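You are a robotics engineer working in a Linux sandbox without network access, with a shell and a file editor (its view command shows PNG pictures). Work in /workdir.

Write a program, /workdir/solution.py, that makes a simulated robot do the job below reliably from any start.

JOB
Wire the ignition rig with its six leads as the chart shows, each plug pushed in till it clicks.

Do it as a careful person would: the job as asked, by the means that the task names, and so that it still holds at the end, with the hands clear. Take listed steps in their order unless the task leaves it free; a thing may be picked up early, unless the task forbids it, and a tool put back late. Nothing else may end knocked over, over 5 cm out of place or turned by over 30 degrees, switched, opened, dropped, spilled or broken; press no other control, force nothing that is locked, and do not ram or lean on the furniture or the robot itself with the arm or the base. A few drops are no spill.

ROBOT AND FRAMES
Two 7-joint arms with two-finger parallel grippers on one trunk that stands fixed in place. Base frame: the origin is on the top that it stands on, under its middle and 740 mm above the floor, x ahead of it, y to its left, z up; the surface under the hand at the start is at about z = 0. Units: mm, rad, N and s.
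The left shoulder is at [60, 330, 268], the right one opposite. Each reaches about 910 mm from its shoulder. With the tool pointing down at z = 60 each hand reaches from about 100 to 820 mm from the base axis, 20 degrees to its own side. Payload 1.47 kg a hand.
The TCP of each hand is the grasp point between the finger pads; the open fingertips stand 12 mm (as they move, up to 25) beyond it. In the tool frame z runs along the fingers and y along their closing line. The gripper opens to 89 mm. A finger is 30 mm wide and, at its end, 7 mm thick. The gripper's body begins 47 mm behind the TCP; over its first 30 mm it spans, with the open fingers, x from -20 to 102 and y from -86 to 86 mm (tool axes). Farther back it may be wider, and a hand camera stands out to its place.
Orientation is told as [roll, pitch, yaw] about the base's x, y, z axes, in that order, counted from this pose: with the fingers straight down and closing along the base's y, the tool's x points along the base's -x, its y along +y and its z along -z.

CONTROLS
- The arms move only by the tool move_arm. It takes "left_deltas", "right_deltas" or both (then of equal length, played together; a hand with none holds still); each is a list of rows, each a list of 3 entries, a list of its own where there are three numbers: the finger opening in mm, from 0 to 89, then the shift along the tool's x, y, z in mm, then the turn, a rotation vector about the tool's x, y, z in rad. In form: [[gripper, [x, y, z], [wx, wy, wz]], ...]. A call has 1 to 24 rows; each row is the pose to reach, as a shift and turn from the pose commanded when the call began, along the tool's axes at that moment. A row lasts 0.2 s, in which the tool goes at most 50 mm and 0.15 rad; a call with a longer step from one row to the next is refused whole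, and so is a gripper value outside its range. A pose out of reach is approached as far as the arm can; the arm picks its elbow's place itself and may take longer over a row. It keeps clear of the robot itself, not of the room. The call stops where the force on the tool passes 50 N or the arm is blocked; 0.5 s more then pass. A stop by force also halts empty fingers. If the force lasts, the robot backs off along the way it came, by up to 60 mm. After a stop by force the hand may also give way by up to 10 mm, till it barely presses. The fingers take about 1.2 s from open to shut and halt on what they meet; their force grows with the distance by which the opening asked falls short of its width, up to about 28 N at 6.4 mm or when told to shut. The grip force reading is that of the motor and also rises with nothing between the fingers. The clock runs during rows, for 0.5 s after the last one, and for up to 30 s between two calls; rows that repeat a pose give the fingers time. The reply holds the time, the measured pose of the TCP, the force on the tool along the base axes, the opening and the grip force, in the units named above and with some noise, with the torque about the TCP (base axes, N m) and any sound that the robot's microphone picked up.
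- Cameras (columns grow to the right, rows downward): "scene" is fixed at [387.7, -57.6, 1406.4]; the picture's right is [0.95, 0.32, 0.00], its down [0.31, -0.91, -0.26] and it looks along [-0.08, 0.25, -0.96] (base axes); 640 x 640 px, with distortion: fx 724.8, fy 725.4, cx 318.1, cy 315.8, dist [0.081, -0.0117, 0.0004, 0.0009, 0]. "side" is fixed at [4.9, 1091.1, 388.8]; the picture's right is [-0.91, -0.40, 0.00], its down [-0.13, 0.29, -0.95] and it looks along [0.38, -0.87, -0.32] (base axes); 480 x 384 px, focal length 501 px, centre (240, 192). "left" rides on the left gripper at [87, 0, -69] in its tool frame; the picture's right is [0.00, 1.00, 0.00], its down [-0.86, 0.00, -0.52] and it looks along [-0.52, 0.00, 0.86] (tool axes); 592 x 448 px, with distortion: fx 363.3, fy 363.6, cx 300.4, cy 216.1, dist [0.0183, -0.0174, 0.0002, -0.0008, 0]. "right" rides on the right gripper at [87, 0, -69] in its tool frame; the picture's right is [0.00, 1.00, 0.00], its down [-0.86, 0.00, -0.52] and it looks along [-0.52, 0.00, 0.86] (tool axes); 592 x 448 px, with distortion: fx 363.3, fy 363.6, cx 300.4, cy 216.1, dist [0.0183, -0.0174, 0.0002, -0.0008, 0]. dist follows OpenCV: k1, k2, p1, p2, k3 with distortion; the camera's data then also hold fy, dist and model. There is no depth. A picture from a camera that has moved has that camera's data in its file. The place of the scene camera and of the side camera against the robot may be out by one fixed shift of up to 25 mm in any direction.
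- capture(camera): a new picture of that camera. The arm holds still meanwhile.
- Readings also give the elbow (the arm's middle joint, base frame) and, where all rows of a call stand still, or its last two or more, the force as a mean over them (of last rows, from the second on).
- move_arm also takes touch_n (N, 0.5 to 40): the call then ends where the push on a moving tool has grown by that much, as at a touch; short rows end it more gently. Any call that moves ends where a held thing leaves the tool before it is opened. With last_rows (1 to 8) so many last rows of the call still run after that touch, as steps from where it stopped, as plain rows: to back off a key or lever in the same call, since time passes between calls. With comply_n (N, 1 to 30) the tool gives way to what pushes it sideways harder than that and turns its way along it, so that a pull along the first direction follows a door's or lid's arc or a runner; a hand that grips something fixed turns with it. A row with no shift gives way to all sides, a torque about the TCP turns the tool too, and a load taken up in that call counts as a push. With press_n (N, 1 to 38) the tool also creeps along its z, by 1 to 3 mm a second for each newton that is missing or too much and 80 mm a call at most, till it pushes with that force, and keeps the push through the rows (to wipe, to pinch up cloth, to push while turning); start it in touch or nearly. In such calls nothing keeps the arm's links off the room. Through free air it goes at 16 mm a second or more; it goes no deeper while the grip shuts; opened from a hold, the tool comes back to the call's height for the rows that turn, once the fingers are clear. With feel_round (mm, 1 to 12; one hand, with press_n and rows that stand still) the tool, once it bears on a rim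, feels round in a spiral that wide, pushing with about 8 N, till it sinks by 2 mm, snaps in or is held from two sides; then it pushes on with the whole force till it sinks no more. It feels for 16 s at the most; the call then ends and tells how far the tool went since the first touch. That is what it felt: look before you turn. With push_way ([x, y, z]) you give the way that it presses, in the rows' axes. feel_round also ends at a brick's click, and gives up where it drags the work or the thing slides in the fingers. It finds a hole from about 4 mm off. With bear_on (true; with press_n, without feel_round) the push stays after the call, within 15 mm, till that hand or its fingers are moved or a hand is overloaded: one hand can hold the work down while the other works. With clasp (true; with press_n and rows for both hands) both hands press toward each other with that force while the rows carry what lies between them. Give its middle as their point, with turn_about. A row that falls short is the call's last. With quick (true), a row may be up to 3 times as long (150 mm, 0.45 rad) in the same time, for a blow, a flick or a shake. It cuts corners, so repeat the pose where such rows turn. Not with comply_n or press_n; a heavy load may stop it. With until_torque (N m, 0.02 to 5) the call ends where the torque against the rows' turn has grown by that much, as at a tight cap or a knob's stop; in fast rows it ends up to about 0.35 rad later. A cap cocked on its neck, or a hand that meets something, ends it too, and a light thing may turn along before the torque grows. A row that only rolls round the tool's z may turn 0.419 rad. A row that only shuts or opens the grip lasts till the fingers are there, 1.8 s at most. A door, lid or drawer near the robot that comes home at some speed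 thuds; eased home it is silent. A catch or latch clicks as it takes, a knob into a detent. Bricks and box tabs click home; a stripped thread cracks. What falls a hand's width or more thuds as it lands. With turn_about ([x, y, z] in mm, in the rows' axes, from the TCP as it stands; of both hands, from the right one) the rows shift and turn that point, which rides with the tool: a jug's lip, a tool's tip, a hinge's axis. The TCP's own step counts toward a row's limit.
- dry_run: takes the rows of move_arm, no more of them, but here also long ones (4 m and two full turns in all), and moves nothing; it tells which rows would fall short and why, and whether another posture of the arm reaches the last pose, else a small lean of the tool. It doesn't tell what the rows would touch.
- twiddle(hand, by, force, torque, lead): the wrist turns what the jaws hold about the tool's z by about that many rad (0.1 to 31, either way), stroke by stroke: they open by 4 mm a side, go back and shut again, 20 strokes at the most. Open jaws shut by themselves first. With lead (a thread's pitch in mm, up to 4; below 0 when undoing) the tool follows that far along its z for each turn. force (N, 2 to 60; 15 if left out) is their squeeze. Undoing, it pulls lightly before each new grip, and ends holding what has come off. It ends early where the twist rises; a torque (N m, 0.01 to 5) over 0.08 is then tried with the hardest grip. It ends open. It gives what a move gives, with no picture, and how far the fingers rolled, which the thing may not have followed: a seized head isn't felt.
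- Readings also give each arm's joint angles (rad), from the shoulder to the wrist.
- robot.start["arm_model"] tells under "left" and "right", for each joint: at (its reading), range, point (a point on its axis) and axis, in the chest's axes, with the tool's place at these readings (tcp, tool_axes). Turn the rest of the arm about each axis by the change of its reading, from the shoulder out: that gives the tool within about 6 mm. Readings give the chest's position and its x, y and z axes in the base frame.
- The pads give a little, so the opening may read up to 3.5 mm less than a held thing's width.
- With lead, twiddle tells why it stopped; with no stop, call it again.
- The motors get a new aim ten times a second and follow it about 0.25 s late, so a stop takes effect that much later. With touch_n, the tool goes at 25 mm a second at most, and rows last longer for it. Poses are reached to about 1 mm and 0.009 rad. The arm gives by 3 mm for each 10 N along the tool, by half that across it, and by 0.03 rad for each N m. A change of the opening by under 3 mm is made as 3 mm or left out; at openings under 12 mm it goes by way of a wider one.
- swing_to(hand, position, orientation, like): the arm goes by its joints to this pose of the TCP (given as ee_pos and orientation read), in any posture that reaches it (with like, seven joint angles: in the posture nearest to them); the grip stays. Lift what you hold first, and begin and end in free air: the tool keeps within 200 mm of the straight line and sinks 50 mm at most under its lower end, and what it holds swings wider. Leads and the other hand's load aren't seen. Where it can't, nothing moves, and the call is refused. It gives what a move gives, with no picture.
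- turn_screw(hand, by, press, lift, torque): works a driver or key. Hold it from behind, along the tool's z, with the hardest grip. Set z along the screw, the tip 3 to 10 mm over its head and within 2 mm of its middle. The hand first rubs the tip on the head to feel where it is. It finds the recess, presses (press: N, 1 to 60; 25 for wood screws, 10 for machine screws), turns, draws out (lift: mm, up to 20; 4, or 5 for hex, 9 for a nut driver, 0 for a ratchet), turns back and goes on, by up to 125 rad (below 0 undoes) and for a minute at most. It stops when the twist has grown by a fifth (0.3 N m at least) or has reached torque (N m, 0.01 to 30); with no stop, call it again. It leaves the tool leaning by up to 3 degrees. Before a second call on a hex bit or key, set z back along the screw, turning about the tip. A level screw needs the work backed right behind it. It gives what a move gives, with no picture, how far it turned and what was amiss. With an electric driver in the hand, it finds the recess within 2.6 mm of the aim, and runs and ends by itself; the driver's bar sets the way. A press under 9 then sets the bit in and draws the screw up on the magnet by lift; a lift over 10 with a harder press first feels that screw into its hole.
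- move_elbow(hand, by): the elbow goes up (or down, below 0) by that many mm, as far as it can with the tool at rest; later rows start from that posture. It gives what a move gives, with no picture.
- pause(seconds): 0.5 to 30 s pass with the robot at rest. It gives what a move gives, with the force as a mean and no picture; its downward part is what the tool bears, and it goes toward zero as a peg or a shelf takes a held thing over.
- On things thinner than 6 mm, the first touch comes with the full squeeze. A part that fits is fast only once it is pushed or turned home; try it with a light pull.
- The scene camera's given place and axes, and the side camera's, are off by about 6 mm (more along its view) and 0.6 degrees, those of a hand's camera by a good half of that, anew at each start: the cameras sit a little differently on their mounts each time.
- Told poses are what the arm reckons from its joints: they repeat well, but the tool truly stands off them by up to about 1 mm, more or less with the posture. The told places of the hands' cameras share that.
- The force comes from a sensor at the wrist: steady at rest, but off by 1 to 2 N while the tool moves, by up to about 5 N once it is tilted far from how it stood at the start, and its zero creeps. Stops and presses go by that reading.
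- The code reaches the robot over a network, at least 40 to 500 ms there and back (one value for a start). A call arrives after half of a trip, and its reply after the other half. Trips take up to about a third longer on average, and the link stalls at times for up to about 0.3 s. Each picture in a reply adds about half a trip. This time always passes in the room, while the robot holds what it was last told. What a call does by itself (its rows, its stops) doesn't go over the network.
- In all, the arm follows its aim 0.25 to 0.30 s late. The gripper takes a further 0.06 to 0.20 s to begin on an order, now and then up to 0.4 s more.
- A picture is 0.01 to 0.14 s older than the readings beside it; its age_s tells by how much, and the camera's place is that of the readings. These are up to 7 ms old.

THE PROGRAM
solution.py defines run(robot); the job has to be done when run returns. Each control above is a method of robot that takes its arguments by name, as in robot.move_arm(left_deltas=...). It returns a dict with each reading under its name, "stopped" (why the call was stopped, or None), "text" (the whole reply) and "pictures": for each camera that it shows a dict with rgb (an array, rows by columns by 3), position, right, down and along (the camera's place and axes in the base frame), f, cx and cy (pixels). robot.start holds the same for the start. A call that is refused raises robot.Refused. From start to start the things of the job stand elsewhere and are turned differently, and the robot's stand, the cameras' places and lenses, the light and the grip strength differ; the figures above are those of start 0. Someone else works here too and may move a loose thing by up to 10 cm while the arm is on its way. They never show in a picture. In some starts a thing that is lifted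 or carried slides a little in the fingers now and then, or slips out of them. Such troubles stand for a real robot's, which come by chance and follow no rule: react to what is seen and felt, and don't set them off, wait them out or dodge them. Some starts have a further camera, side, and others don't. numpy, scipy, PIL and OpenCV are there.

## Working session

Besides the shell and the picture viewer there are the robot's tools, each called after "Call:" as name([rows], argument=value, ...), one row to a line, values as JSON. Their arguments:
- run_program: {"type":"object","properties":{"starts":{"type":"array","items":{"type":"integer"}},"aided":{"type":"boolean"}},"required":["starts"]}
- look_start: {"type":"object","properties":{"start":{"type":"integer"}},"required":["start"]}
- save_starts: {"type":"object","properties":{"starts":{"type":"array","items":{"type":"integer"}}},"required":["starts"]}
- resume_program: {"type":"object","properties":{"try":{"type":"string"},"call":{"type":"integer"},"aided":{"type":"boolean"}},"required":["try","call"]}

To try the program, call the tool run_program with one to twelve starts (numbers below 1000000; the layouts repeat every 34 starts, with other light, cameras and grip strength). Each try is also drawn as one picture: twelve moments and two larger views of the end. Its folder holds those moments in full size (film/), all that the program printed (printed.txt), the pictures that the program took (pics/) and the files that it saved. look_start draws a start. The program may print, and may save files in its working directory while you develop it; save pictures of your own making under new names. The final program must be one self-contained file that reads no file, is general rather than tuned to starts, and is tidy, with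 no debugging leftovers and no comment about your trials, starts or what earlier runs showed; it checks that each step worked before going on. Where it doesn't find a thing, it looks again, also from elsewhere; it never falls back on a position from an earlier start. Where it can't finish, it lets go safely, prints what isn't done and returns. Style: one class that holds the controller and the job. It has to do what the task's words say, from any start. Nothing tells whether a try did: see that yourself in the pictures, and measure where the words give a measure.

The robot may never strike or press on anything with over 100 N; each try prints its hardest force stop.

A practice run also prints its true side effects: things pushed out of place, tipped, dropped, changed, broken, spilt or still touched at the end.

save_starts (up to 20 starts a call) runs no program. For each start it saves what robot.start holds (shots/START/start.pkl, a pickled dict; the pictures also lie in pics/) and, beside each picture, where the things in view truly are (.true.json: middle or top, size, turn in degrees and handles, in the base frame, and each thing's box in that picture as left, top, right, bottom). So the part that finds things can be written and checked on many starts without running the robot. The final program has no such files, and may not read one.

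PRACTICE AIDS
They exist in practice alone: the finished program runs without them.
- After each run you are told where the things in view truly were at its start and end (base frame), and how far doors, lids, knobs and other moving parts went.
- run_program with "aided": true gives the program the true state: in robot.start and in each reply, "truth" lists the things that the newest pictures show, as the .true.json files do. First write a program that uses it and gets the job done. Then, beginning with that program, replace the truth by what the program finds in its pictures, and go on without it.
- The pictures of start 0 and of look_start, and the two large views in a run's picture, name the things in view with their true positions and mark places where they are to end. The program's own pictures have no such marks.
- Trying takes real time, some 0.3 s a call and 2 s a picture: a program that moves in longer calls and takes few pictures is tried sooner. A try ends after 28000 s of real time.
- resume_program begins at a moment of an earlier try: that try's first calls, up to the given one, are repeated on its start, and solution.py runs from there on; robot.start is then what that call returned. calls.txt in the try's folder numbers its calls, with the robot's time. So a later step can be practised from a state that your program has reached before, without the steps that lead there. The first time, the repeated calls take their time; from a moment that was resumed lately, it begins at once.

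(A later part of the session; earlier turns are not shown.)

```bash
cd /workdir; ls; wc -l src/*.py; for s in 0 1 2 3 4 5 7 6 11 15; do echo "== $s"; grep -cE "AGAIN" runs/010_start$s/printed.txt; grep -E "RESULT|AGAIN|SLID|NO PLAN|ODD STOP|pop" runs/010_start$s/printed.txt | cut -c1-200; done
```

```text
ba0.py
base.py
build.py
camu.py
dev.py
ed.py
exp.py
kin.py
lint.py
mont.py
pics
rigs.pkl
runs
shot.py
shots
show.py
solution.py
src
src_009
start0
t_ba.py
t_ba2.py
t_ch.py
t_ch2.py
t_col.py
t_cord.py
t_dim.py
t_f.py
t_fit.py
t_h.py
t_hand.py
t_ik.py
t_mast.py
t_mem.py
t_np.py
t_own.py
t_park.py
t_plan.py
t_plug.py
t_rig.py
t_rise.py
t_short.py
t_sp.py
t_tr.py
v
    73 src/p0_head.py
   116 src/p1_core.py
   116 src/p2a_rig.py
    91 src/p2b_chart.py
   241 src/p3_plugs.py
    67 src/p4_cords.py
   282 src/p5_arms.py
   139 src/p6_look.py
   262 src/p7_plan.py
   281 src/p8_hand.py
   119 src/p9_job.py
     4 src/run.py
  1791 total
== 0
1
  86.5 RESULT B True 18.8
 126.4 RESULT None True 12.8
 204.5 RESULT 1 True 18.8
 280.3 RESULT A True 18.8
 327.1    SLID
 366.6 RESULT 2 True 19.2
 450.3 RESULT battery True 18.8
 540.3    AGAIN False
 576.0 RESULT 3V True 18.8
 662.0 RESULT C True 18.8
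 734.9 RESULT 4 True 18.8
 822.4 RESULT D True 18.8
 872.7 RESULT None True 12.8
 950.8 RESULT 3 True 18.8
1025.1 RESULT switch True 18.8
1095.8 RESULT SW True 19.2
1153.1    heard pop
1211.5 RESULT battery True 18.8
1218.3    heard pop
1218.3    ODD STOP ['stops so far: 1, the hardest at 54 N', 'stopped in row 6 (left hand): the force on the tool passed its limit at 54 N (the readings are from after the stop); the commanded pose is 
1220.2    heard pop, thud
1291.8 RESULT None True 2.8
1373.3 RESULT A True 19.2
== 1
0
  80.4 RESULT B True 19.1
 419.4 RESULT A True 19.1
 459.1 RESULT None True 12.8
 531.8 RESULT 2 True 18.9
 599.3 RESULT battery True 18.9
 643.7 RESULT None True 13.2
 718.1 RESULT 3V True 18.9
 801.7 RESULT C True 19.1
 871.4 RESULT 4 True 19.1
 951.0 RESULT D True 19.1
1016.4    SLID
1032.1 RESULT 3 True 19.1
1116.9 RESULT switch True 19.1
1187.3 RESULT SW True 18.9
1242.2 RESULT None True 13.2
1285.3 RESULT None True 13.2
1325.9 RESULT None True 13.2
1374.8 RESULT None True 14.1
1448.4 RESULT 1 True 18.9
== 2
4
  95.5 RESULT B True 19.3
 179.2 RESULT 1 True 19.3
 306.3 RESULT A True 19.3
 356.9 RESULT None True 12.9
 443.5 RESULT 2 True 19.3
 524.2    AGAIN True
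 527.3    heard pop
 588.1    AGAIN False
 588.1 RESULT battery False 0.0
 665.8 RESULT battery True 19.3
 681.6 NO PLAN ('red', 'battery', '3V') 1
 775.6    ODD STOP [] [-2.4 -4.4 15.4] [ 0.93  2.2  10.5 ] [ 1.12  0.43  0.01  2.07 -1.25  0.39 -1.36]
 780.6 RESULT C True 19.3
 786.1    ODD STOP [] [-1.2 -0.6  0. ] [ 0.24 -1.63 -9.6 ] [ 1.07  0.21  0.11  2.14 -0.97  0.49 -1.64]
 797.8 NO PLAN ('orange', 'C', '4') 1
 872.4 RESULT D True 19.3
 957.1 RESULT 3 True 19.3
1045.6 RESULT switch True 19.3
1090.8 RESULT None True 12.9
1177.2    ODD STOP [] [-1.4 -3.9 20.6] [ 1.26  3.14 12.1 ] [ 1.36  0.31 -0.25  2.24  1.46  0.42  1.19]
1182.8    ODD STOP [] [-0.5 -1.6  0.1] [ -2.03  -1.7  -12.57] [ 1.39  0.3  -0.25  2.21  1.31  0.41  1.36]
1201.7    AGAIN False
1251.7    AGAIN False
1251.7 RESULT SW False 0.0
1268.6 NO PLAN ('blue', 'switch', 'SW') 1
1291.9 NO PLAN ('red', 'battery', '3V') 1
1291.9 NO PLAN ('orange', 'C', '4') 1
1291.9 NO PLAN ('blue', 'switch', 'SW') 1
1320.6 NO PLAN ('red', 'battery', '3V') 1
1320.6 NO PLAN ('orange', 'C', '4') 1
1320.6 NO PLAN ('blue', 'switch', 'SW') 1
== 3
0
  83.0 RESULT B True 19.2
 164.3    ODD STOP ['stopped in row 1 (left hand): the held thing left the tool; the commanded pose is now the measured one'] [-0.2 -0.1  2. ] [-0.25 -0.18  2.  ] [-0.9   0.19  0.66  2.5   0.92  1.12 
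 166.2 RESULT 1 True 18.9
 238.5 RESULT A True 18.9
 297.4    SLID
 321.7    ODD STOP ['stopped in row 11 (left hand): the held thing left the tool; the commanded pose is now the measured one'] [ 0.5 -0.4  0.1] [0.02 0.42 5.08] [ 0.91  0.44 -0.07  2.08 -0.62  1.55  2
 328.4 RESULT 2 True 18.2
 399.6 RESULT battery True 18.9
 441.0 RESULT None True 14.1
 518.1 RESULT 3V True 18.9
 567.9 RESULT None True 12.8
 642.1 RESULT C True 18.9
 682.3 RESULT None True 1.9
 758.0 RESULT 4 True 18.9
 832.0 RESULT None True 12.8
 918.0 RESULT D True 19.2
 969.5 RESULT None True 2.6
1053.6 RESULT 3 True 18.9
1099.6 RESULT None True 2.6
1166.2 RESULT switch True 18.9
1205.3 RESULT None True 13.1
1272.3 RESULT SW True 18.9
1325.1    heard pop
1325.1    SLID
1354.5 RESULT D True 19.2
== 4
1
  84.5 RESULT B True 19.2
 158.9 RESULT 1 True 18.9
 206.2 RESULT None True 13.3
 278.7 RESULT A True 19.2
 323.6 RESULT None True 14.0
 407.1 RESULT 2 True 18.9
 481.5 RESULT battery True 18.9
 554.5 RESULT 3V True 18.9
 642.2 RESULT C True 18.9
 718.0 RESULT 4 True 18.9
 769.4 RESULT None True 13.3
 862.9 RESULT D True 18.9
 965.2 RESULT 3 True 18.9
1016.2    ODD STOP ['right hand out of reach, approached as far as the arm can: row 21 (row 21: joint 1 at its end (1 is at the shoulder); short by 2.0 mm and 0.087 rad)'] [ 0.   0.4 -0.2] [-10.81   4
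1016.2 RESULT switch False 12.7
1076.2 RESULT None True 12.7
1152.3 RESULT switch True 18.9
1196.1 RESULT None True 14.0
1295.1    ODD STOP [] [-2.6  0.3 27.5] [ 3.63  4.15 14.8 ] [ 1.95  0.41 -0.9   2.2  -2.06  0.1  -0.52]
1301.2    ODD STOP ['stopped in row 1 (right hand): the held thing left the tool; the commanded pose is now the measured one'] [-0.6  0.4  4.9] [4.37 4.33 7.7 ] [ 1.9   0.4  -0.84  2.2  -2.11  0.15 -0
1314.5    AGAIN False
1314.5 RESULT SW False 6.4
1355.7    SLID
1389.4    ODD STOP [] [-2.4  0.4 10.8] [1.14 0.42 8.8 ] [ 0.92  0.34 -0.02  2.12  0.86  0.67  1.09]
1393.7 RESULT SW True 18.9
1398.4    ODD STOP [] [-0.5  0.9 -0.2] [-1.73  0.11 -8.4 ] [ 0.92  0.17 -0.06  2.11  0.7   0.81  1.26]
== 5
0
  92.6 RESULT B True 19.1
 164.5 RESULT 1 True 19.1
 209.4 RESULT None True 13.3
 286.9 RESULT A True 19.1
 331.0 RESULT None True 13.7
 409.1 RESULT 2 True 19.1
 481.1 RESULT battery True 19.1
 556.6 RESULT 3V True 18.7
 624.9 RESULT None True 13.0
 699.9 RESULT C True 19.1
 778.5 RESULT 4 True 19.1
 837.4 RESULT None True 13.0
 912.3 RESULT D True 19.1
 985.5 RESULT 3 True 18.7
1067.9 RESULT None True 2.9
1145.5 RESULT switch True 19.1
1197.7 RESULT None True 13.3
1273.9 RESULT SW True 19.1
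== 7
0
  83.4 RESULT B True 18.9
 153.0 RESULT 1 True 19.2
 202.9 RESULT None True 13.3
 275.9 RESULT A True 19.2
 313.7    SLID
 344.3 RESULT 2 True 19.2
 414.2 RESULT battery True 19.2
 455.4 RESULT None True 2.9
 530.2 RESULT 3V True 19.2
 631.2 RESULT C True 18.9
 698.0 RESULT 4 True 19.2
 744.4 RESULT None True 12.7
 789.5 RESULT None True 13.3
 863.2 RESULT D True 19.2
 908.3 RESULT None True 2.3
 987.3 RESULT 3 True 18.9
1039.2 RESULT None True 12.7
1114.9 RESULT switch True 19.2
1171.2 RESULT None True 12.7
1222.0    SLID
1252.9 RESULT SW True 18.9
== 6
0
  99.6 RESULT B True 19.2
 167.7 RESULT 1 True 18.8
 214.4 RESULT None True 12.8
 253.9 RESULT None True 12.8
 293.5 RESULT None True 12.8
 333.9 RESULT None True 12.8
 374.9 RESULT None True 13.2
 445.6 RESULT A True 19.2
 514.2 RESULT 2 True 18.8
 563.1 RESULT None True 12.8
 633.9 RESULT battery True 19.2
 677.2 RESULT None True 12.8
 751.7 RESULT 3V True 18.8
 829.8 RESULT C True 18.8
 909.9    ODD STOP ['stopped in row 1 (right hand): the held thing left the tool; the commanded pose is now the measured one'] [-0.9  0.1 -0.9] [-0.8   0.74 -0.01] [-0.25  0.04  0.01  2.56  1.05  1.17
 920.6 RESULT 4 True 18.8
 969.2 RESULT None True 12.8
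1040.7 RESULT D True 19.2
1090.1 RESULT None True 2.4
1164.2 RESULT 3 True 18.8
1232.8 RESULT switch True 18.8
1275.2 RESULT None True 12.8
1342.3 RESULT SW True 18.8
== 11
1
  95.2 RESULT B True 18.7
 175.4 RESULT 1 True 18.7
 232.0 RESULT None True 12.9
 283.8 RESULT None True 12.9
 335.7 RESULT None True 12.9
 387.1 RESULT None True 13.3
 471.9 RESULT A True 18.7
 569.7 RESULT 2 True 19.0
 629.5 RESULT None True 13.3
 726.6 RESULT battery True 19.0
 779.4 RESULT None True 12.9
 868.2 RESULT 3V True 18.7
 960.4 RESULT C True 19.0
1006.8 RESULT None True 2.4
1095.0 RESULT 4 True 19.0
1154.0 RESULT None True 13.3
1241.5 RESULT D True 18.7
1301.5 RESULT None True 2.7
1391.3 RESULT 3 True 18.7
1471.6 RESULT switch True 18.7
1561.0 RESULT SW True 18.7
1617.0    ODD STOP ['stops so far: 1, the hardest at 50 N', 'stopped in row 1 (right hand): the force on the tool passed its limit at 50 N (the readings are from after the stop); the commanded pose is
1968.9    heard pop
2020.5 RESULT battery True 19.0
2097.6    heard pop
2153.8    ODD STOP ['stops so far: 1, the hardest at 50 N'] [ 4.   5.1 33.1] [ 7.14  6.34 15.  ] [0.76 0.24 0.1  2.13 0.02 1.36 0.06]
2162.6    ODD STOP ['stops so far: 1, the hardest at 50 N'] [ 0.1 -0.1 -0.6] [4.1 3.9 5. ] [0.76 0.26 0.1  2.11 0.02 1.35 0.07]
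2166.3    AGAIN False
2166.3 RESULT battery False 0.0
== 15
0
  81.7 RESULT B True 18.9
 150.4 RESULT 1 True 18.9
 201.2 RESULT None True 12.7
 244.8 RESULT None True 13.3
 285.9 RESULT None True 13.3
 327.0 RESULT None True 12.7
 367.2 RESULT None True 13.3
 408.0 RESULT None True 12.7
 448.3 RESULT None True 13.3
 489.4 RESULT None True 12.7
 529.5 RESULT None True 13.3
 571.0 RESULT None True 12.7
 652.2 RESULT battery True 18.9
 734.6 RESULT 3V True 18.9
 819.8 RESULT C True 18.9
 924.9 RESULT 4 True 18.9
 993.0 RESULT D True 18.9
1031.6 RESULT None True 12.7
1108.0 RESULT 3 True 18.9
1178.7 RESULT switch True 18.9
1265.1 RESULT SW True 18.5
1271.0    heard pop
1322.3 RESULT None True 12.7
1396.6 RESULT A True 19.2
1481.6 RESULT 2 True 18.9
```

```bash
cd /workdir; cat src/p0_head.py src/p1_core.py src/p9_job.py src/run.py
```

```text
"""Wires the ignition rig as its chart shows.

Lengths are in mm, angles in rad, forces in N. The rig's frame has X toward the
chart, Y toward the battery and z up from the table.
"""
import itertools
from types import SimpleNamespace as Item

import cv2
import numpy as np
from scipy.optimize import least_squares
from scipy.spatial.transform import Rotation

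HANDS = ("left", "right")
UP = np.array([0.0, 0.0, 1.0])
TOOL_AT_REST = np.diag([-1.0, 1.0, -1.0])
CAMERA_IN_TOOL = np.array([87.0, 0.0, -69.0])
CAMERA_AXES = Rotation.from_matrix([[0, 1, 0], [-0.856, 0, -0.518], [-0.518, 0, 0.856]]).as_matrix()
FINGER_END, FINGER_HALF = 25.2, 15.0
WIDE_OPEN, TAKE_OPEN, LEAVE_OPEN, BOOT_OPEN = 89.0, 25.0, 19.0, 7.5

# The hand as boxes in the tool's frame: x from and to, half width in y, z from and to,
# whether it widens with the fingers, and the gap that it should keep from things.
HAND_BOXES = np.array([
    (-15, 15, 7, 8, FINGER_END, 1, 0.7), (-15, 15, 12, -14, 8, 1, 1.5), (-15, 15, 18, -25, -14, 1, 2.5),
    (-18, 18, 48, -48, -25, 1, 4), (-21, 28, 56, -80, -48, 0, 5), (-38, 38, 54, -185, -80, 0, 5),
    (-55, -31, 17, -118, -83, 0, 5), (71, 108, 15, -99, -66, 0, 5), (37, 88, 15, -126, -92, 0, 5)])
# The same more coarsely, as balls: x, y, z, radius, and which way it goes as the fingers open.
HAND_BALLS = np.array(
    [(x, 4 * s, 15, 12, s) for x in (-7, 7) for s in (-1, 1)]
    + [(0, y * s, z, r, s) for y, z, r in ((5, -6, 17), (24, -35, 26)) for s in (-1, 1)]
    + [(2, y * s, z, r, 0) for y, z, r in ((28, -68, 33), (18, -108, 45)) for s in (-1, 1)]
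    + [(0, 0, -152, 52, 0), (-43, 0, -100, 26, 0), (90, 0, -83, 25, 0), (55, 0, -110, 22, 0)])
# The mast between the arms, as rods: two ends and a radius.
MAST = (((0, 0, 0), (0, 0, 50), 55), ((-100, 0, 105), (52, 0, 105), 36), ((0, 0, 115), (-270, 0, 1100), 26))
FOLDED = np.array([0.0, -0.55, 0.0, 1.85, 0.0, 1.8, 0.0])
PARKED = np.array([0.0, -0.95, 0.0, 2.15, 0.0, 1.95, 0.0])

# The rig: sockets (X, Y), all with their mouths at one height.
MOUTH_Z = 41.0
SOCKETS = {
    "A": (19, 150), "B": (19, 50), "C": (19, -50), "D": (19, -150),
    "3V": (-57, 70), "1": (-57, 42), "2": (-57, 14), "3": (-57, -14),
    "4": (-57, -42), "SW": (-57, -70),
    "battery": (-48, 157.5), "switch": (-48, -157.5),
}
CYLINDER_X, CYLINDER_Z = 73.0, 44.0
LABEL_X = -80.0
SCREW = (106.0, 196.0, 11.0)
BOARD = (114.0, 204.0)
# The bench's uprights and header board stand behind this X.
BACK_X = 345.0

# The chart: places on its sheet, to the right of its middle and up from its foot.
CHART_SIZE = (420.0, 300.0)
CHART_STRIP = {"1": -51.0, "2": -17.0, "3": 17.0, "4": 51.0}
CHART_POSTS = {"A": -141.0, "B": -47.0, "C": 47.0, "D": 141.0}

# A plug, along its axis from the front face of its body toward the pin.
PLUG_RADIUS, CORNER_RADIUS, BODY_LENGTH, BOOT_END = 6.5, 7.03, 28.0, 36.8
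PIN_LENGTH = {"orange": 14.0, "red": 9.0, "blue": 9.0}
PLUG_COUNT = {"orange": 8, "red": 2, "blue": 2}
CORD_LENGTH, CORD_STEP = 338.0, 6.0
HIGHEST_CARRY = 170.0
# Angles in degrees at which the fingers may lie to a plug, and how little each is liked.
SLANTS = {35: 0, 45: 0.3, 55: 0.8, -45: 1.0, -55: 1.0, -65: 1.3, -75: 2.0}
SHIFT_SLANTS = {90: 0, -90: 0, 70: 0.2, -70: 0.2, 50: 0.4, -55: 0.4, 35: 0.6}
# The radius of the plug's circles over its socket, one try after another, and how near its seat it has to end.
CIRCLES, HOME_WITHIN = (14, 16, 24, 32), 1.8
# Where the pin feels for a hole, one try after another: along and across the fingers' plane.
PROBES = ((0, 0), (2.2, 0), (-2.2, 0), (0, 2), (0, -2), (4.4, 0), (-4.4, 0), (2.2, 2), (-2.2, -2), (2.2, -2), (-2.2, 2))


class Wiring:
    """The two arms, what their cameras have found, and the job itself."""

    def __init__(self, robot):
        self.robot = robot
        self.state = robot.start
        self.mount = {name: np.zeros(6) for name in HANDS}
        self.models = {hand: self.arm_model(hand) for hand in HANDS}
        self.aim = {hand: self.pose(hand) for hand in HANDS}
        self.opening = dict.fromkeys(HANDS, WIDE_OPEN)
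        self.parked = {}
        self.rig = self.chart = self.active = None
        self.sightings, self.failures, self.heard, self.circuit = [], [], "", {}
        self.loose, self.seated, self.cords = [], {}, []

    def note(self, *words):  #DBG
        with np.printoptions(precision=2, suppress=True, linewidth=250): print("%6.1f" % self.state["time"], *words, flush=True)  #DBG
  #DBG
    # ------------------------------------------------------------ geometry

    @staticmethod
    def unit(v):
        v = np.asarray(v, float)
        return v / np.maximum(np.linalg.norm(v, axis=-1, keepdims=True), 1e-9)

    @staticmethod
    def turn(rotvec):
        rotvec = np.asarray(rotvec, float)
        return Rotation.from_rotvec(rotvec.reshape(-1, 3)).as_matrix().reshape(rotvec.shape + (3,))

    @staticmethod
    def heading(angle):
        return np.stack([np.cos(angle), np.sin(angle), np.zeros_like(angle)], -1)

    @staticmethod
    def rod_gap(points, first, second, radius):
        span, offset = np.subtract(second, first), points - first
        return np.linalg.norm(offset - np.clip(offset @ span / (span @ span), 0, 1)[..., None] * span, axis=-1) - radius

    @staticmethod
    def box_gap(points, low, high):
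        beyond = np.maximum(low - points, points - high)
        return np.linalg.norm(np.maximum(beyond, 0), axis=-1) + np.minimum(beyond.max(-1), 0)

    def from_rig(self, points, rig=None):
        rig = self.rig if rig is None else rig
        return np.asarray(points, float) @ self.turn(UP * rig[3]).T + rig[:3]

    def to_rig(self, points):
        return (np.asarray(points, float) - self.rig[:3]) @ self.turn(UP * self.rig[3])

    def mouth(self, socket):
        return self.from_rig([*SOCKETS[socket], MOUTH_Z])

    # ------------------------------------------------------------- cameras

    def make_view(self, name, picture):
        u, _, vt = np.linalg.svd(np.array([picture[k] for k in ("right", "down", "along")], float))
        return Item(name=name, rgb=np.asarray(picture["rgb"], np.float32), told_axes=u @ vt,
                    told_eye=np.array(picture["position"], float),
                    focal=np.array([picture["f"], picture.get("fy", picture["f"])], float),
                    centre=np.array([picture["cx"], picture["cy"]], float),
                    dist=np.array(picture.get("dist", np.zeros(5)), float), maps={})

    def placed(self, view, mount=None):
        """The camera's true place and axes (as rows), with its mount's error taken out."""
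        mount = self.mount.get(view.name, np.zeros(6)) if mount is None else mount
        return view.told_eye + mount[:3] @ view.told_axes, self.turn(mount[3:]).T @ view.told_axes

    def project(self, view, points, mount=None):
        eye, axes = self.placed(view, mount)
        p = (np.asarray(points, float) - eye) @ axes.T
        depth = np.maximum(p[..., 2], 1.0)
        x, y = np.clip(p[..., 0] / depth, -1.5, 1.5), np.clip(p[..., 1] / depth, -1.5, 1.5)
        k1, k2, p1, p2, k3 = view.dist
        r2 = x * x + y * y
        radial = 1 + r2 * (k1 + r2 * (k2 + r2 * k3))
        return np.stack([x * radial + 2 * p1 * x * y + p2 * (r2 + 2 * x * x),
                         y * radial + p1 * (r2 + 2 * y * y) + 2 * p2 * x * y], -1) * view.focal + view.centre

    def rays(self, view, pixels):
        k = np.array([[view.focal[0], 0, view.centre[0]], [0, view.focal[1], view.centre[1]], [0, 0, 1]])
        flat = cv2.undistortPoints(np.asarray(pixels, float).reshape(-1, 1, 2), k, view.dist).reshape(-1, 2)
        return self.unit(np.c_[flat, np.ones(len(flat))] @ self.placed(view)[1])

    @staticmethod
    def sample(image, pixels, outside=0.0):
        """The image's values at these pixels, interpolated."""
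        h, w = image.shape[:2]
        u, v = pixels[..., 0], pixels[..., 1]
        inside = (u >= 0) & (u < w - 1) & (v >= 0) & (v < h - 1)
        u, v = np.where(inside, u, 0), np.where(inside, v, 0)
        i, j = v.astype(np.intp), u.astype(np.intp)
        a, b = u - j, v - i
        if image.ndim == 3:
            a, b, inside = a[..., None], b[..., None], inside[..., None]
        value = ((image[i, j] * (1 - a) + image[i, j + 1] * a) * (1 - b)
                 + (image[i + 1, j] * (1 - a) + image[i + 1, j + 1] * a) * b)
        return np.where(inside, value, outside)

    @staticmethod
    def lattice(origin, first, second, half_first, half_second, step):
        """A grid of points on a plane; rows run along first, columns along second."""
        i = np.arange(-round(half_first / step), round(half_first / step) + 1) * step
        j = np.arange(-round(half_second / step), round(half_second / step) + 1) * step
        return np.asarray(origin) + i[:, None, None] * np.asarray(first) + j[None, :, None] * np.asarray(second)

    @staticmethod
    def peak(scores):
        """The highest score and its place (row, column) from the middle, to a part of a cell."""
        i, j = np.unravel_index(np.argmax(scores), scores.shape)
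        if not (0 < i < scores.shape[0] - 1 and 0 < j < scores.shape[1] - 1):
            return 0.0, np.zeros(2)
        parts = [0.5 * (a - c) / min(a - 2 * b + c, -1e-9) for a, b, c in (scores[i - 1:i + 2, j], scores[i, j - 1:j + 2])]
        return scores[i, j], np.array([i, j]) + parts - (np.array(scores.shape) - 1) / 2


    # ------------------------------------------------------------- the job

    def find_rig(self):
        views = [self.make_view(name, picture) for name, picture in self.robot.start["pictures"].items()]
        self.rig = max((self.search_rig(view) for view in views), key=lambda found: found[0])[1]
        self.parked = {hand: self.parking(hand) for hand in HANDS}
        return self.calibrate(HANDS)

    def wires(self):
        """The chart's wires as (colour, socket, socket), or None if it can't be read."""
        for y, rise in ((0, 1.0), (70, 0.7), (-70, 0.7), (0, 1.6)):
            views = self.look(self.from_rig([240, y, 135]), self.from_rig([-1, 0, rise]) - self.rig[:3], 420)
            for i in range(len(views)):
                score, chart = self.find_chart(views[i:] + views[:i])
                posts = self.read_chart(views, chart) if score > 0.6 else None
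                self.note("chart", score, chart, posts)  #DBG
                if posts:
                    self.chart = chart
                    return [("orange", post, number) for number, post in sorted(posts.items())] + [
                        ("red", "battery", "3V"), ("blue", "switch", "SW")]
        return None

    def fellow(self, plug):
        """The plug at the other end of this one's cord, if that is known."""
        for cord in self.cords:
            if self.holds(cord.ends, plug):
                return cord.ends[cord.ends[0] is plug]
        return None

    def candidates(self, wire, anywhere=False):
        """The loose plugs that may go into the wire's next socket."""
        colour, *sockets = wire
        plugs = [plug for plug in self.loose if plug.colour == colour]
        begun = [self.seated[socket] for socket in sockets if socket in self.seated]
        if colour != "orange":
            return plugs
        if not begun:
            return [plug for plug in plugs if self.holds(plugs, self.fellow(plug))
                    and (anywhere or self.to_rig(plug.front)[1] * SOCKETS[sockets[0]][1] > 0)]
        single = [plug for plug in plugs if self.fellow(plug) is None]
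        count = len(plugs) + sum(plug.colour == colour for plug in self.seated.values())
        if len(single) == 1 and count == PLUG_COUNT[colour] and self.fellow(begun[0]) is None:
            return single
        return [plug for plug in plugs if self.fellow(plug) is begun[0]]

    def search(self, wire):
        """Looks round the rig, at the wire's end of it first, till it finds a plug for the wire."""
        side = np.sign(SOCKETS[wire[1]][1])
        places = [(60, 310), (-130, 260), (0, 160), (170, 260), (-190, 130), (-60, 460), (150, 460), (0, 0),
                  (60, -310), (-130, -260), (-280, 300), (-220, 0), (0, -160), (170, -260)]
        for x, y in places if wire[0] == "orange" else [places[1], places[0]] + places[2:]:
            if self.candidates(wire):
                return self.candidates(wire)
            self.survey(self.from_rig([x, side * y, 0]))
        return self.candidates(wire, anywhere=True)

    def standing(self, socket):
        """The plugs that stand in a socket without being home."""
        return [plug for plug in self.loose
                if np.linalg.norm(plug.front - self.mouth(socket)) < 15 and plug.axis[2] < -0.9]

    def wire_up(self, wire):
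        """Plugs both ends of a lead in, as far as it can."""
        for _ in range(10):
            empty = [socket for socket in wire[1:] if socket not in self.seated]
            if not empty:
                break
            socket = max(empty, key=lambda socket: len(self.standing(socket)))
            plugs = self.standing(socket) or self.search(wire)
            plan = next(filter(None, map(self.get_ready, self.choices(plugs, socket))), None)
            if plan is None:
                self.note("NO PLAN", wire, len(plugs))  #DBG
                break
            place = self.carry_out(plan)
            if "pop" in self.heard:
                self.inspect()
            self.survey(place * [1, 1, 0.5])

    def inspect(self):
        """Looks at the seated plugs from the side, and strikes off those that aren't home any more."""
        popped, self.heard = "pop" in self.heard, ""
        rises, empty = {socket: [] for socket in self.seated}, set()
        for y in (100, -100):
            views = self.look(self.from_rig([-25, y, 55]), self.from_rig([-1, 0, 0.9]) - self.rig[:3], 270)
            for socket, plug in self.seated.items():
                if self.in_sight(views, self.middle(plug)):
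                    self.note("   inspect", socket)  #DBG
                    rises[socket].append(self.rise(views, self.sight_socket(views, socket), plug.colour))
                    if sum(self.find_mark(view, self.rig_marks()[socket], 2, 0.7) is not None for view in views) > 1:
                        empty.add(socket)
        for socket, seen in rises.items():
            rise = min((rise for rise in seen if not np.isnan(rise)), default=np.nan)
            self.note("   INSPECTED", socket, np.round(seen, 1), socket in empty)  #DBG
            if rise > HOME_WITHIN + 0.4:
                self.loose.append(self.seated.pop(socket))
                self.loose[-1].front = self.mouth(socket) + rise * UP
            elif popped and np.isnan(rise) and socket in empty:
                del self.seated[socket]

    def work(self):
        if not self.find_rig():
            return print("Not done: the rig wasn't found.")
        wires = self.wires()
        if wires is None:
            return print("Not done: the chart couldn't be read.")
        wires.sort(key=lambda wire: (-np.sign(SOCKETS[wire[1]][1]), wire[0] != "orange", abs(SOCKETS[wire[1]][1])))
        self.circuit = {one: other for wire in wires for one, other in itertools.permutations(wire[1:])}
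        for _ in range(3):
            for wire in wires:
                self.wire_up(wire)
            self.inspect()
            if len(self.seated) == len(self.circuit):
                break
        for hand in HANDS:
            self.park(hand)
        for colour, first, second in wires:
            if first not in self.seated or second not in self.seated:
                print(f"Not done: the {colour} lead from {first} to {second}.")


def run(robot):
    Wiring(robot).work()
```

```bash
cd /workdir; cat src/p7_plan.py
```

```text
    # ------------------------------------------------------------ planning

    def solids(self, without=None):
        """The rig and the plugs as points, with a radius for each."""
        def slab(x0, x1, y0, y1, z, step=6):
            xs, ys = (np.linspace(a, b, int((b - a) / step) + 2) for a, b in ((x0, x1), (y0, y1)))
            return np.array(list(itertools.product(xs, ys, [z])))

        parts = [slab(-BOARD[0], BOARD[0], -BOARD[1], BOARD[1], 11, 14), slab(-89, -39, -86, 86, MOUTH_Z)]
        for y in (-150, 150):
            parts += [slab(-100, -66, y - 32, y + 32, 52), slab(-66, -24, y - 32, y + 32, MOUTH_Z)]
        for post in CHART_POSTS:
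            x, y = SOCKETS[post]
            cylinder = slab(CYLINDER_X - 35, CYLINDER_X + 35, y - 35, y + 35, CYLINDER_Z + 1)
            parts += [slab(x - 13, x + 13, y - 13, y + 13, MOUTH_Z),
                      cylinder[np.hypot(cylinder[:, 0] - CYLINDER_X, cylinder[:, 1] - y) < 35]]
        points = [self.from_rig(np.concatenate(parts))]
        radii = [np.zeros(len(points[0]))]
        for plug in self.loose + list(self.seated.values()):
            if plug is not without:
                points.append(plug.front + np.array([8, -3, -9, -15, -21, -26, -34, -42])[:, None] * plug.axis)
                radii.append([2, 7, 7, 7, 7, 7, 4, 2])
        return np.concatenate(points), np.concatenate(radii)

    def hand_gaps(self, positions, tools, opening, points):
        """The distance of each of the hand's boxes from each point, for an array of poses."""
        local = np.float32((points - positions[..., None, :]) @ tools)
        x, y, z = local[..., 0], abs(local[..., 1]), local[..., 2]
        return np.stack([np.sqrt(np.maximum(np.maximum(x0 - x, x - x1), 0) ** 2
                                 + np.maximum(y - half - widens * opening / 2, 0) ** 2
                                 + np.maximum(np.maximum(z0 - z, z - z1), 0) ** 2)
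                         for x0, x1, half, z0, z1, widens, _ in HAND_BOXES.tolist()], -1)

    def tightness(self, positions, tools, opening, solids, cords):
        """What it costs to have the hand at some poses, one after another; inf where it would hit something."""
        points, radii = solids
        near = np.linalg.norm(points - positions.reshape(-1, 3).mean(0), axis=1) < 260
        gaps = (self.hand_gaps(positions, tools, opening, points[near]) - radii[near, None]).min(-2, initial=99)
        x0, x1, half, z0, z1, widens, wanted = HAND_BOXES.T
        rise_x, rise_y, rise_z = np.moveaxis(tools[..., 2, :, None], -2, 0)
        floor = (positions[..., 2:] + np.minimum(x0 * rise_x, x1 * rise_x) + np.minimum(z0 * rise_z, z1 * rise_z)
                 - (half + widens * opening / 2) * abs(rise_y))
        ease = (np.minimum(gaps, floor) / wanted).min(-2)
        cost = np.where(ease.min(-1) < 1, np.inf, 0.6 * (np.clip((4 - ease) / 3, 0, 1) ** 2).sum(-1))
        if len(cords):
            brushed = np.clip(1 - self.hand_gaps(positions, tools, opening, cords) / 10, 0, 1).max(-3)
            cost += 1.5 * np.log1p(0.08 * brushed.max(-1).sum(-1) + 0.2 * brushed[..., :2].max(-1).sum(-1))
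        for position, tool in self.failures:
            alike = (np.linalg.norm(positions - position, axis=-1) < 20) & ((tools * tool).sum((-1, -2)) > 2.9)
            cost += 1.2 * alike.any(-1)
        return cost

    def cord_points(self, plug, own):
        """The points of the known cords; of this plug's own, if wanted, those away from the plug."""
        points = [np.zeros((0, 3))]
        for cord in self.cords:
            if not self.holds(cord.ends, plug):
                points.append(cord.points)
            elif own:
                points.append(cord.points[8:] if cord.ends[0] is plug else cord.points[:-8])
        return np.concatenate(points)

    def hold_on(self, plug, slant, top, back=None):
        """A way to hold a plug. The hand leans to the side top, with the fingers at the angle slant to the
        plug and with its camera on top if that is positive; their ends begin back behind the plug's front.

        Its frame has the plug's axis and that side as its first columns;
        tool and tcp are the hand's axes and place in that frame."""
        top = self.unit(top - (top @ plug.axis) * plug.axis)
        sine, cosine, sign = np.sin(abs(slant)), np.cos(slant), np.sign(slant)
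        x, z = sign * np.array([sine, cosine, 0]), np.array([cosine, -sine, 0])
        tool = np.column_stack([x, np.cross(z, x), z])
        back = back or max(21.5, 2 * FINGER_HALF * sine + 3.0)
        corners = plug.front - back * plug.axis + np.outer([0, 2 * FINGER_HALF], sine * plug.axis + cosine * top)
        depth = np.clip(corners[:, 2].min() - 0.9, 4.5, 7.5)
        return Item(slant=slant, back=back, on_cord=back > BOOT_END, front=plug.front, tool=tool,
                    frame=np.column_stack([plug.axis, top, np.cross(plug.axis, top)]),
                    tcp=np.array([-back, -depth, 0]) - tool @ [-sign * FINGER_HALF, 0, FINGER_END])

    @staticmethod
    def hand_at(hold, front, frame):
        """The hand's pose when the plug that it holds has this one."""
        return front + frame @ hold.tcp, frame @ hold.tool

    def approach(self, hold, distances):
        """The hand's poses at these distances before it takes the plug."""
        position, tool = self.hand_at(hold, hold.front, hold.frame)
        way = self.unit(1.5 * UP - tool[:, 2])
        return position + np.multiply.outer(distances, way), np.broadcast_to(tool, np.shape(distances) + (3, 3))

    def tipped(self, frame, goal, twists, shares):
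        """A plug's frame on its way to pointing down into a socket, or to lying level at another goal,
        while it turns by twists about the vertical."""
        if goal.socket:
            tipping = self.unit(np.cross(frame[:, 0], -UP)) * np.arccos(np.clip(-frame[2, 0], -1, 1))
        else:
            side = self.unit(frame[:, 2] * [1, 1, 0])
            tipping = Rotation.from_matrix(np.column_stack([np.cross(UP, side), UP, side]) @ frame.T).as_rotvec()
        turning = self.turn(np.multiply.outer(np.multiply.outer(twists, shares), UP))
        return turning @ self.turn(np.multiply.outer(shares, tipping)) @ frame

    def goal_for(self, plug, socket, front=None):
        """Where a plug is to go, and how high it is carried there."""
        front, cords = self.mouth(socket) if socket else front, self.cord_points(plug, False)
        ends = np.array([plug.front, front + 0.1]) * [1, 1, 0]
        crossed = cords[self.rod_gap(cords * [1, 1, 0], *ends, 50) < 0, 2].max(initial=0)
        over_rig = self.box_gap(self.to_rig(np.linspace(*ends, 20))[:, :2], -np.array(BOARD), BOARD).min() < 10
        return Item(socket=socket, front=front, height=np.clip(crossed + 25, 110 if over_rig else 50, HIGHEST_CARRY))

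    def carry(self, hold, goal, twists, count):
        """The hand's poses from over the plug's place to over the goal."""
        shares = np.linspace(0, 1, count + 1)
        start = np.r_[hold.front[:2], max(goal.height, hold.front[2] + 30)]
        fronts = start + shares[:, None] * (np.r_[goal.front[:2], goal.height] - start)
        return self.hand_at(hold, fronts, self.tipped(hold.frame, goal, twists, shares))

    def visit(self, hold, goal, twists):
        """The hand's poses down to the goal and, having let go, away from it."""
        position, tool = self.hand_at(hold, goal.front, self.tipped(hold.frame, goal, twists, np.ones(1)))
        rises, backs = np.array([[50, 25, 0, 0, 0, 40, 90], [0, 0, 0, 15, 30, 30, 30]])[..., None]
        return position + rises * UP - backs * tool[..., 2], np.repeat(tool, len(rises), -3)

    def holds_on(self, plug, slants, backs=(None,), stand_in=None):
        """The holds on a plug (or on a stand-in for it) that leave the hand room, each with its cost."""
        solids, cords, holds = self.solids(plug), self.cord_points(plug, stand_in is None), []
        plug = stand_in or plug
        side, top = self.across(plug.axis)
        rolls = [0.0] if self.middle(plug)[2] < 10 else np.radians(np.arange(-180, 180, 22.5))
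        for (slant, dislike), roll in itertools.product(slants.items(), rolls):
            for rank, (back, opening) in enumerate(itertools.product(backs, (TAKE_OPEN, LEAVE_OPEN))):
                hold = self.hold_on(plug, np.radians(slant), np.cos(roll) * top + np.sin(roll) * side, back)
                positions, tools = self.approach(hold, np.array([0, 12, 30, 60]))
                if tools[0, 2, 2] > -0.4:
                    break
                hold.opening, hold.cost = opening, dislike + 0.3 * rank + abs(tools[0, 2, 1])
                hold.cost += self.tightness(positions, tools, opening, solids, cords)
                if np.isfinite(hold.cost):
                    holds.append(hold)
                    break
        return sorted(holds, key=lambda hold: hold.cost)[:10]

    def cord_holds(self, plug):
        """Holds on a plug's cord, as if that ran on straight to the plug."""
        holds = []
        for index in (5, 9, 13, 17, 21):
            point, behind = plug.tail[index], BOOT_END + index * CORD_STEP
            axis = self.unit((plug.tail[index - 2] - plug.tail[index + 2]) * [1, 1, 0])
            for rise in (0, 3, 6):
                stand_in = Item(front=np.r_[point[:2], max(point[2] + rise, PLUG_RADIUS)] + behind * axis, axis=axis)
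                slants = dict.fromkeys((90, -90), (index + rise) / 10)
                found = self.holds_on(plug, slants, [behind + FINGER_HALF], stand_in)[:4]
                holds += found
                if found:
                    break
        return sorted(holds, key=lambda hold: hold.cost)

    def twist_costs(self, hold, plug, goal):
        """The turns about the vertical that bring the hand to the goal with room to spare, and their costs."""
        twists = np.radians(np.arange(-180, 180, 10))
        if not goal.socket:
            level = self.tipped(hold.frame, goal, 0.0, 1.0)[:, 0]
            twists = np.array([np.arctan2(np.cross(level, goal.axis)[2], level @ goal.axis)])
        cost = self.tightness(*(part[:, :5] for part in self.visit(hold, goal, twists)), LEAVE_OPEN,
                              self.solids(plug), self.cord_points(plug, False))
        twists, cost = np.r_[twists, twists - np.copysign(2 * np.pi, twists)], np.r_[cost, cost]
        cost += 0.12 * twists ** 2
        good = np.isfinite(cost) & (abs(twists) < 4.2)
        return twists[good], cost[good]

    def strain(self, hand, q, hold, goal, twists):
        """What it costs the arm to do the whole move from these postures before the plug; inf if it can't."""
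        down = [np.broadcast_to(part, (len(q),) + part.shape) for part in self.approach(hold, np.array([60, 30, 0, 40]))]
        parts = zip(down, self.carry(hold, goal, twists, 16), self.visit(hold, goal, twists))
        _, room, gap = self.rehearse(hand, q, *(np.concatenate(part, 1) for part in parts), TAKE_OPEN,
                                     other=self.parked[HANDS[hand == "left"]])
        return np.where((room > 0.05) & (gap > 3), 4 * np.maximum(0.3 - room, 0) + np.maximum(35 - gap, 0) / 20, np.inf)

    def plans(self, plug, goal, holds, ceiling=9.0, spread=1.2):
        """Ways to take a plug to a goal by one of these holds that cost about as little as the best."""
        plans = []
        for hold in holds:
            if hold.cost > ceiling:
                break
            twists, costs = self.twist_costs(hold, plug, goal)
            for hand in HANDS:
                cost = hold.cost + costs + 0.4 * (hand != self.active)
                if not (cost < ceiling).any():
                    continue
                starts = self.postures(hand, *self.approach(hold, np.array([100])))[0]
                starts = starts[self.clearance(hand, starts, TAKE_OPEN, other=self.parked[HANDS[hand == "left"]]) > 15]
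                if not len(starts):
                    continue
                start, turn = np.array(list(itertools.product(range(len(starts)), np.flatnonzero(cost < ceiling)))).T
                q, twist = starts[start], twists[turn]
                cost = cost[turn] + self.strain(hand, q, hold, goal, twist) + 0.2 * abs(q[:, 2])
                order = np.argsort(cost)
                kinds = np.c_[np.round(twist / 0.6), np.round(q[:, 6] / 3)][order]
                plans += [Item(hand=hand, plug=plug, goal=goal, hold=hold, q=q[i], twist=twist[i], cost=cost[i])
                          for i in order[np.unique(kinds, axis=0, return_index=True)[1]] if cost[i] < ceiling]
                ceiling = min([ceiling] + [plan.cost + spread for plan in plans])
        return plans

    def plug_in_plans(self, plug, socket, **limits):
        return self.plans(plug, self.goal_for(plug, socket), self.holds_on(plug, SLANTS), **limits)

    def spots(self, plug, socket):
        """Free places and headings on the table for a socket's plug, within its cord's reach; the handiest first."""
        places = self.from_rig(list(itertools.product(range(-240, 161, 40), range(-400, 401, 40), [0])))
        places[:, 2] = PLUG_RADIUS
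        fronts, axes = np.repeat(places, 12, 0), np.tile(self.heading(np.arange(12) * np.pi / 6), (len(places), 1))
        bodies = fronts[:, None] + np.array([10, -15, -40])[:, None] * axes[:, None]
        board = self.box_gap(self.to_rig(bodies)[..., :2], -np.array(BOARD), BOARD).min(1)
        free = (board > 25) & (self.room_gap(bodies).min(1) > 80)
        for model in self.models.values():
            free &= np.linalg.norm((fronts - model.points[0])[:, :2], axis=1) > 230
        for other in self.loose:
            free &= (other is plug) | (np.linalg.norm(bodies - self.middle(other), axis=-1).min(1) > 42)
        fellow = self.seated.get(self.circuit[socket]) or self.fellow(plug)
        tied = self.holds(self.seated.values(), fellow)
        reach = (bodies[:, 2] - (fellow.front - BOOT_END * fellow.axis if fellow else plug.tail[-1])) * [1, 1, 0]
        length = np.linalg.norm(reach, axis=1)
        bend = np.arccos(np.clip((self.unit(reach) * axes).sum(1), -1, 1))
        cost = (np.linalg.norm(fronts - plug.front, axis=1) / 200 + 0.5 * bend ** 2 + 0.2 * (1 - axes @ plug.axis)
                + np.maximum(190 - length, 0) / 80 + np.maximum(90 - board, 0) / 60)
        free &= (length < (250 if tied else 330)) & (bend < 1.9) & (np.linalg.norm(fronts - plug.front, axis=1) > 30)
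        return [Item(front=fronts[i], axis=axes[i], cost=cost[i]) for i in np.argsort(cost) if free[i]]

    def shift_plans(self, plug, socket, holds):
        """Ways to lay a plug elsewhere by one of these holds, so that it can be taken to its socket from there."""
        plans, tried, loose, cords, best = [], [], self.loose, self.cords, 12.0
        for spot in self.spots(plug, socket) if holds else ():
            if len(tried) == (12 if plans else 60):
                break
            if any(np.linalg.norm(spot.front - other.front) < 60 and spot.axis @ other.axis > 0.8 for other in tried):
                continue
            tried.append(spot)
            goal = self.goal_for(plug, None, spot.front + 2 * UP)
            goal.axis = spot.axis
            ways = self.plans(plug, goal, holds, ceiling=best - spot.cost, spread=0.6)
            if not ways:
                continue
            self.loose = [other for other in loose if other is not plug]
            self.cords = [cord for cord in cords if not self.holds(cord.ends, plug)]
            onward = self.plug_in_plans(spot, socket, ceiling=best - spot.cost, spread=0)
            self.loose, self.cords = loose, cords
            for way in ways if onward else ():
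                way.cost += spot.cost + min(plan.cost for plan in onward)
                plans.append(way)
                best = min(best, way.cost)
            if len(tried) > 12 and plans:
                break
        return plans

    def choices(self, plugs, socket):
        """Sets of plans to be tried in turn: easy ones that plug one of these plugs in,
        then hard ones and ones that lay it better first, and last ones that move it by its cord."""
        direct = [plan for plug in plugs for plan in self.plug_in_plans(plug, socket)]
        yield [plan for plan in direct if plan.cost < 3]
        yield [plan for plan in direct if plan.cost >= 3] + [
            plan for plug in plugs
            for plan in self.shift_plans(plug, socket, self.holds_on(plug, SHIFT_SLANTS, (None, 22, 14)))]
        yield [plan for plug in plugs for plan in self.shift_plans(plug, socket, self.cord_holds(plug))]
```

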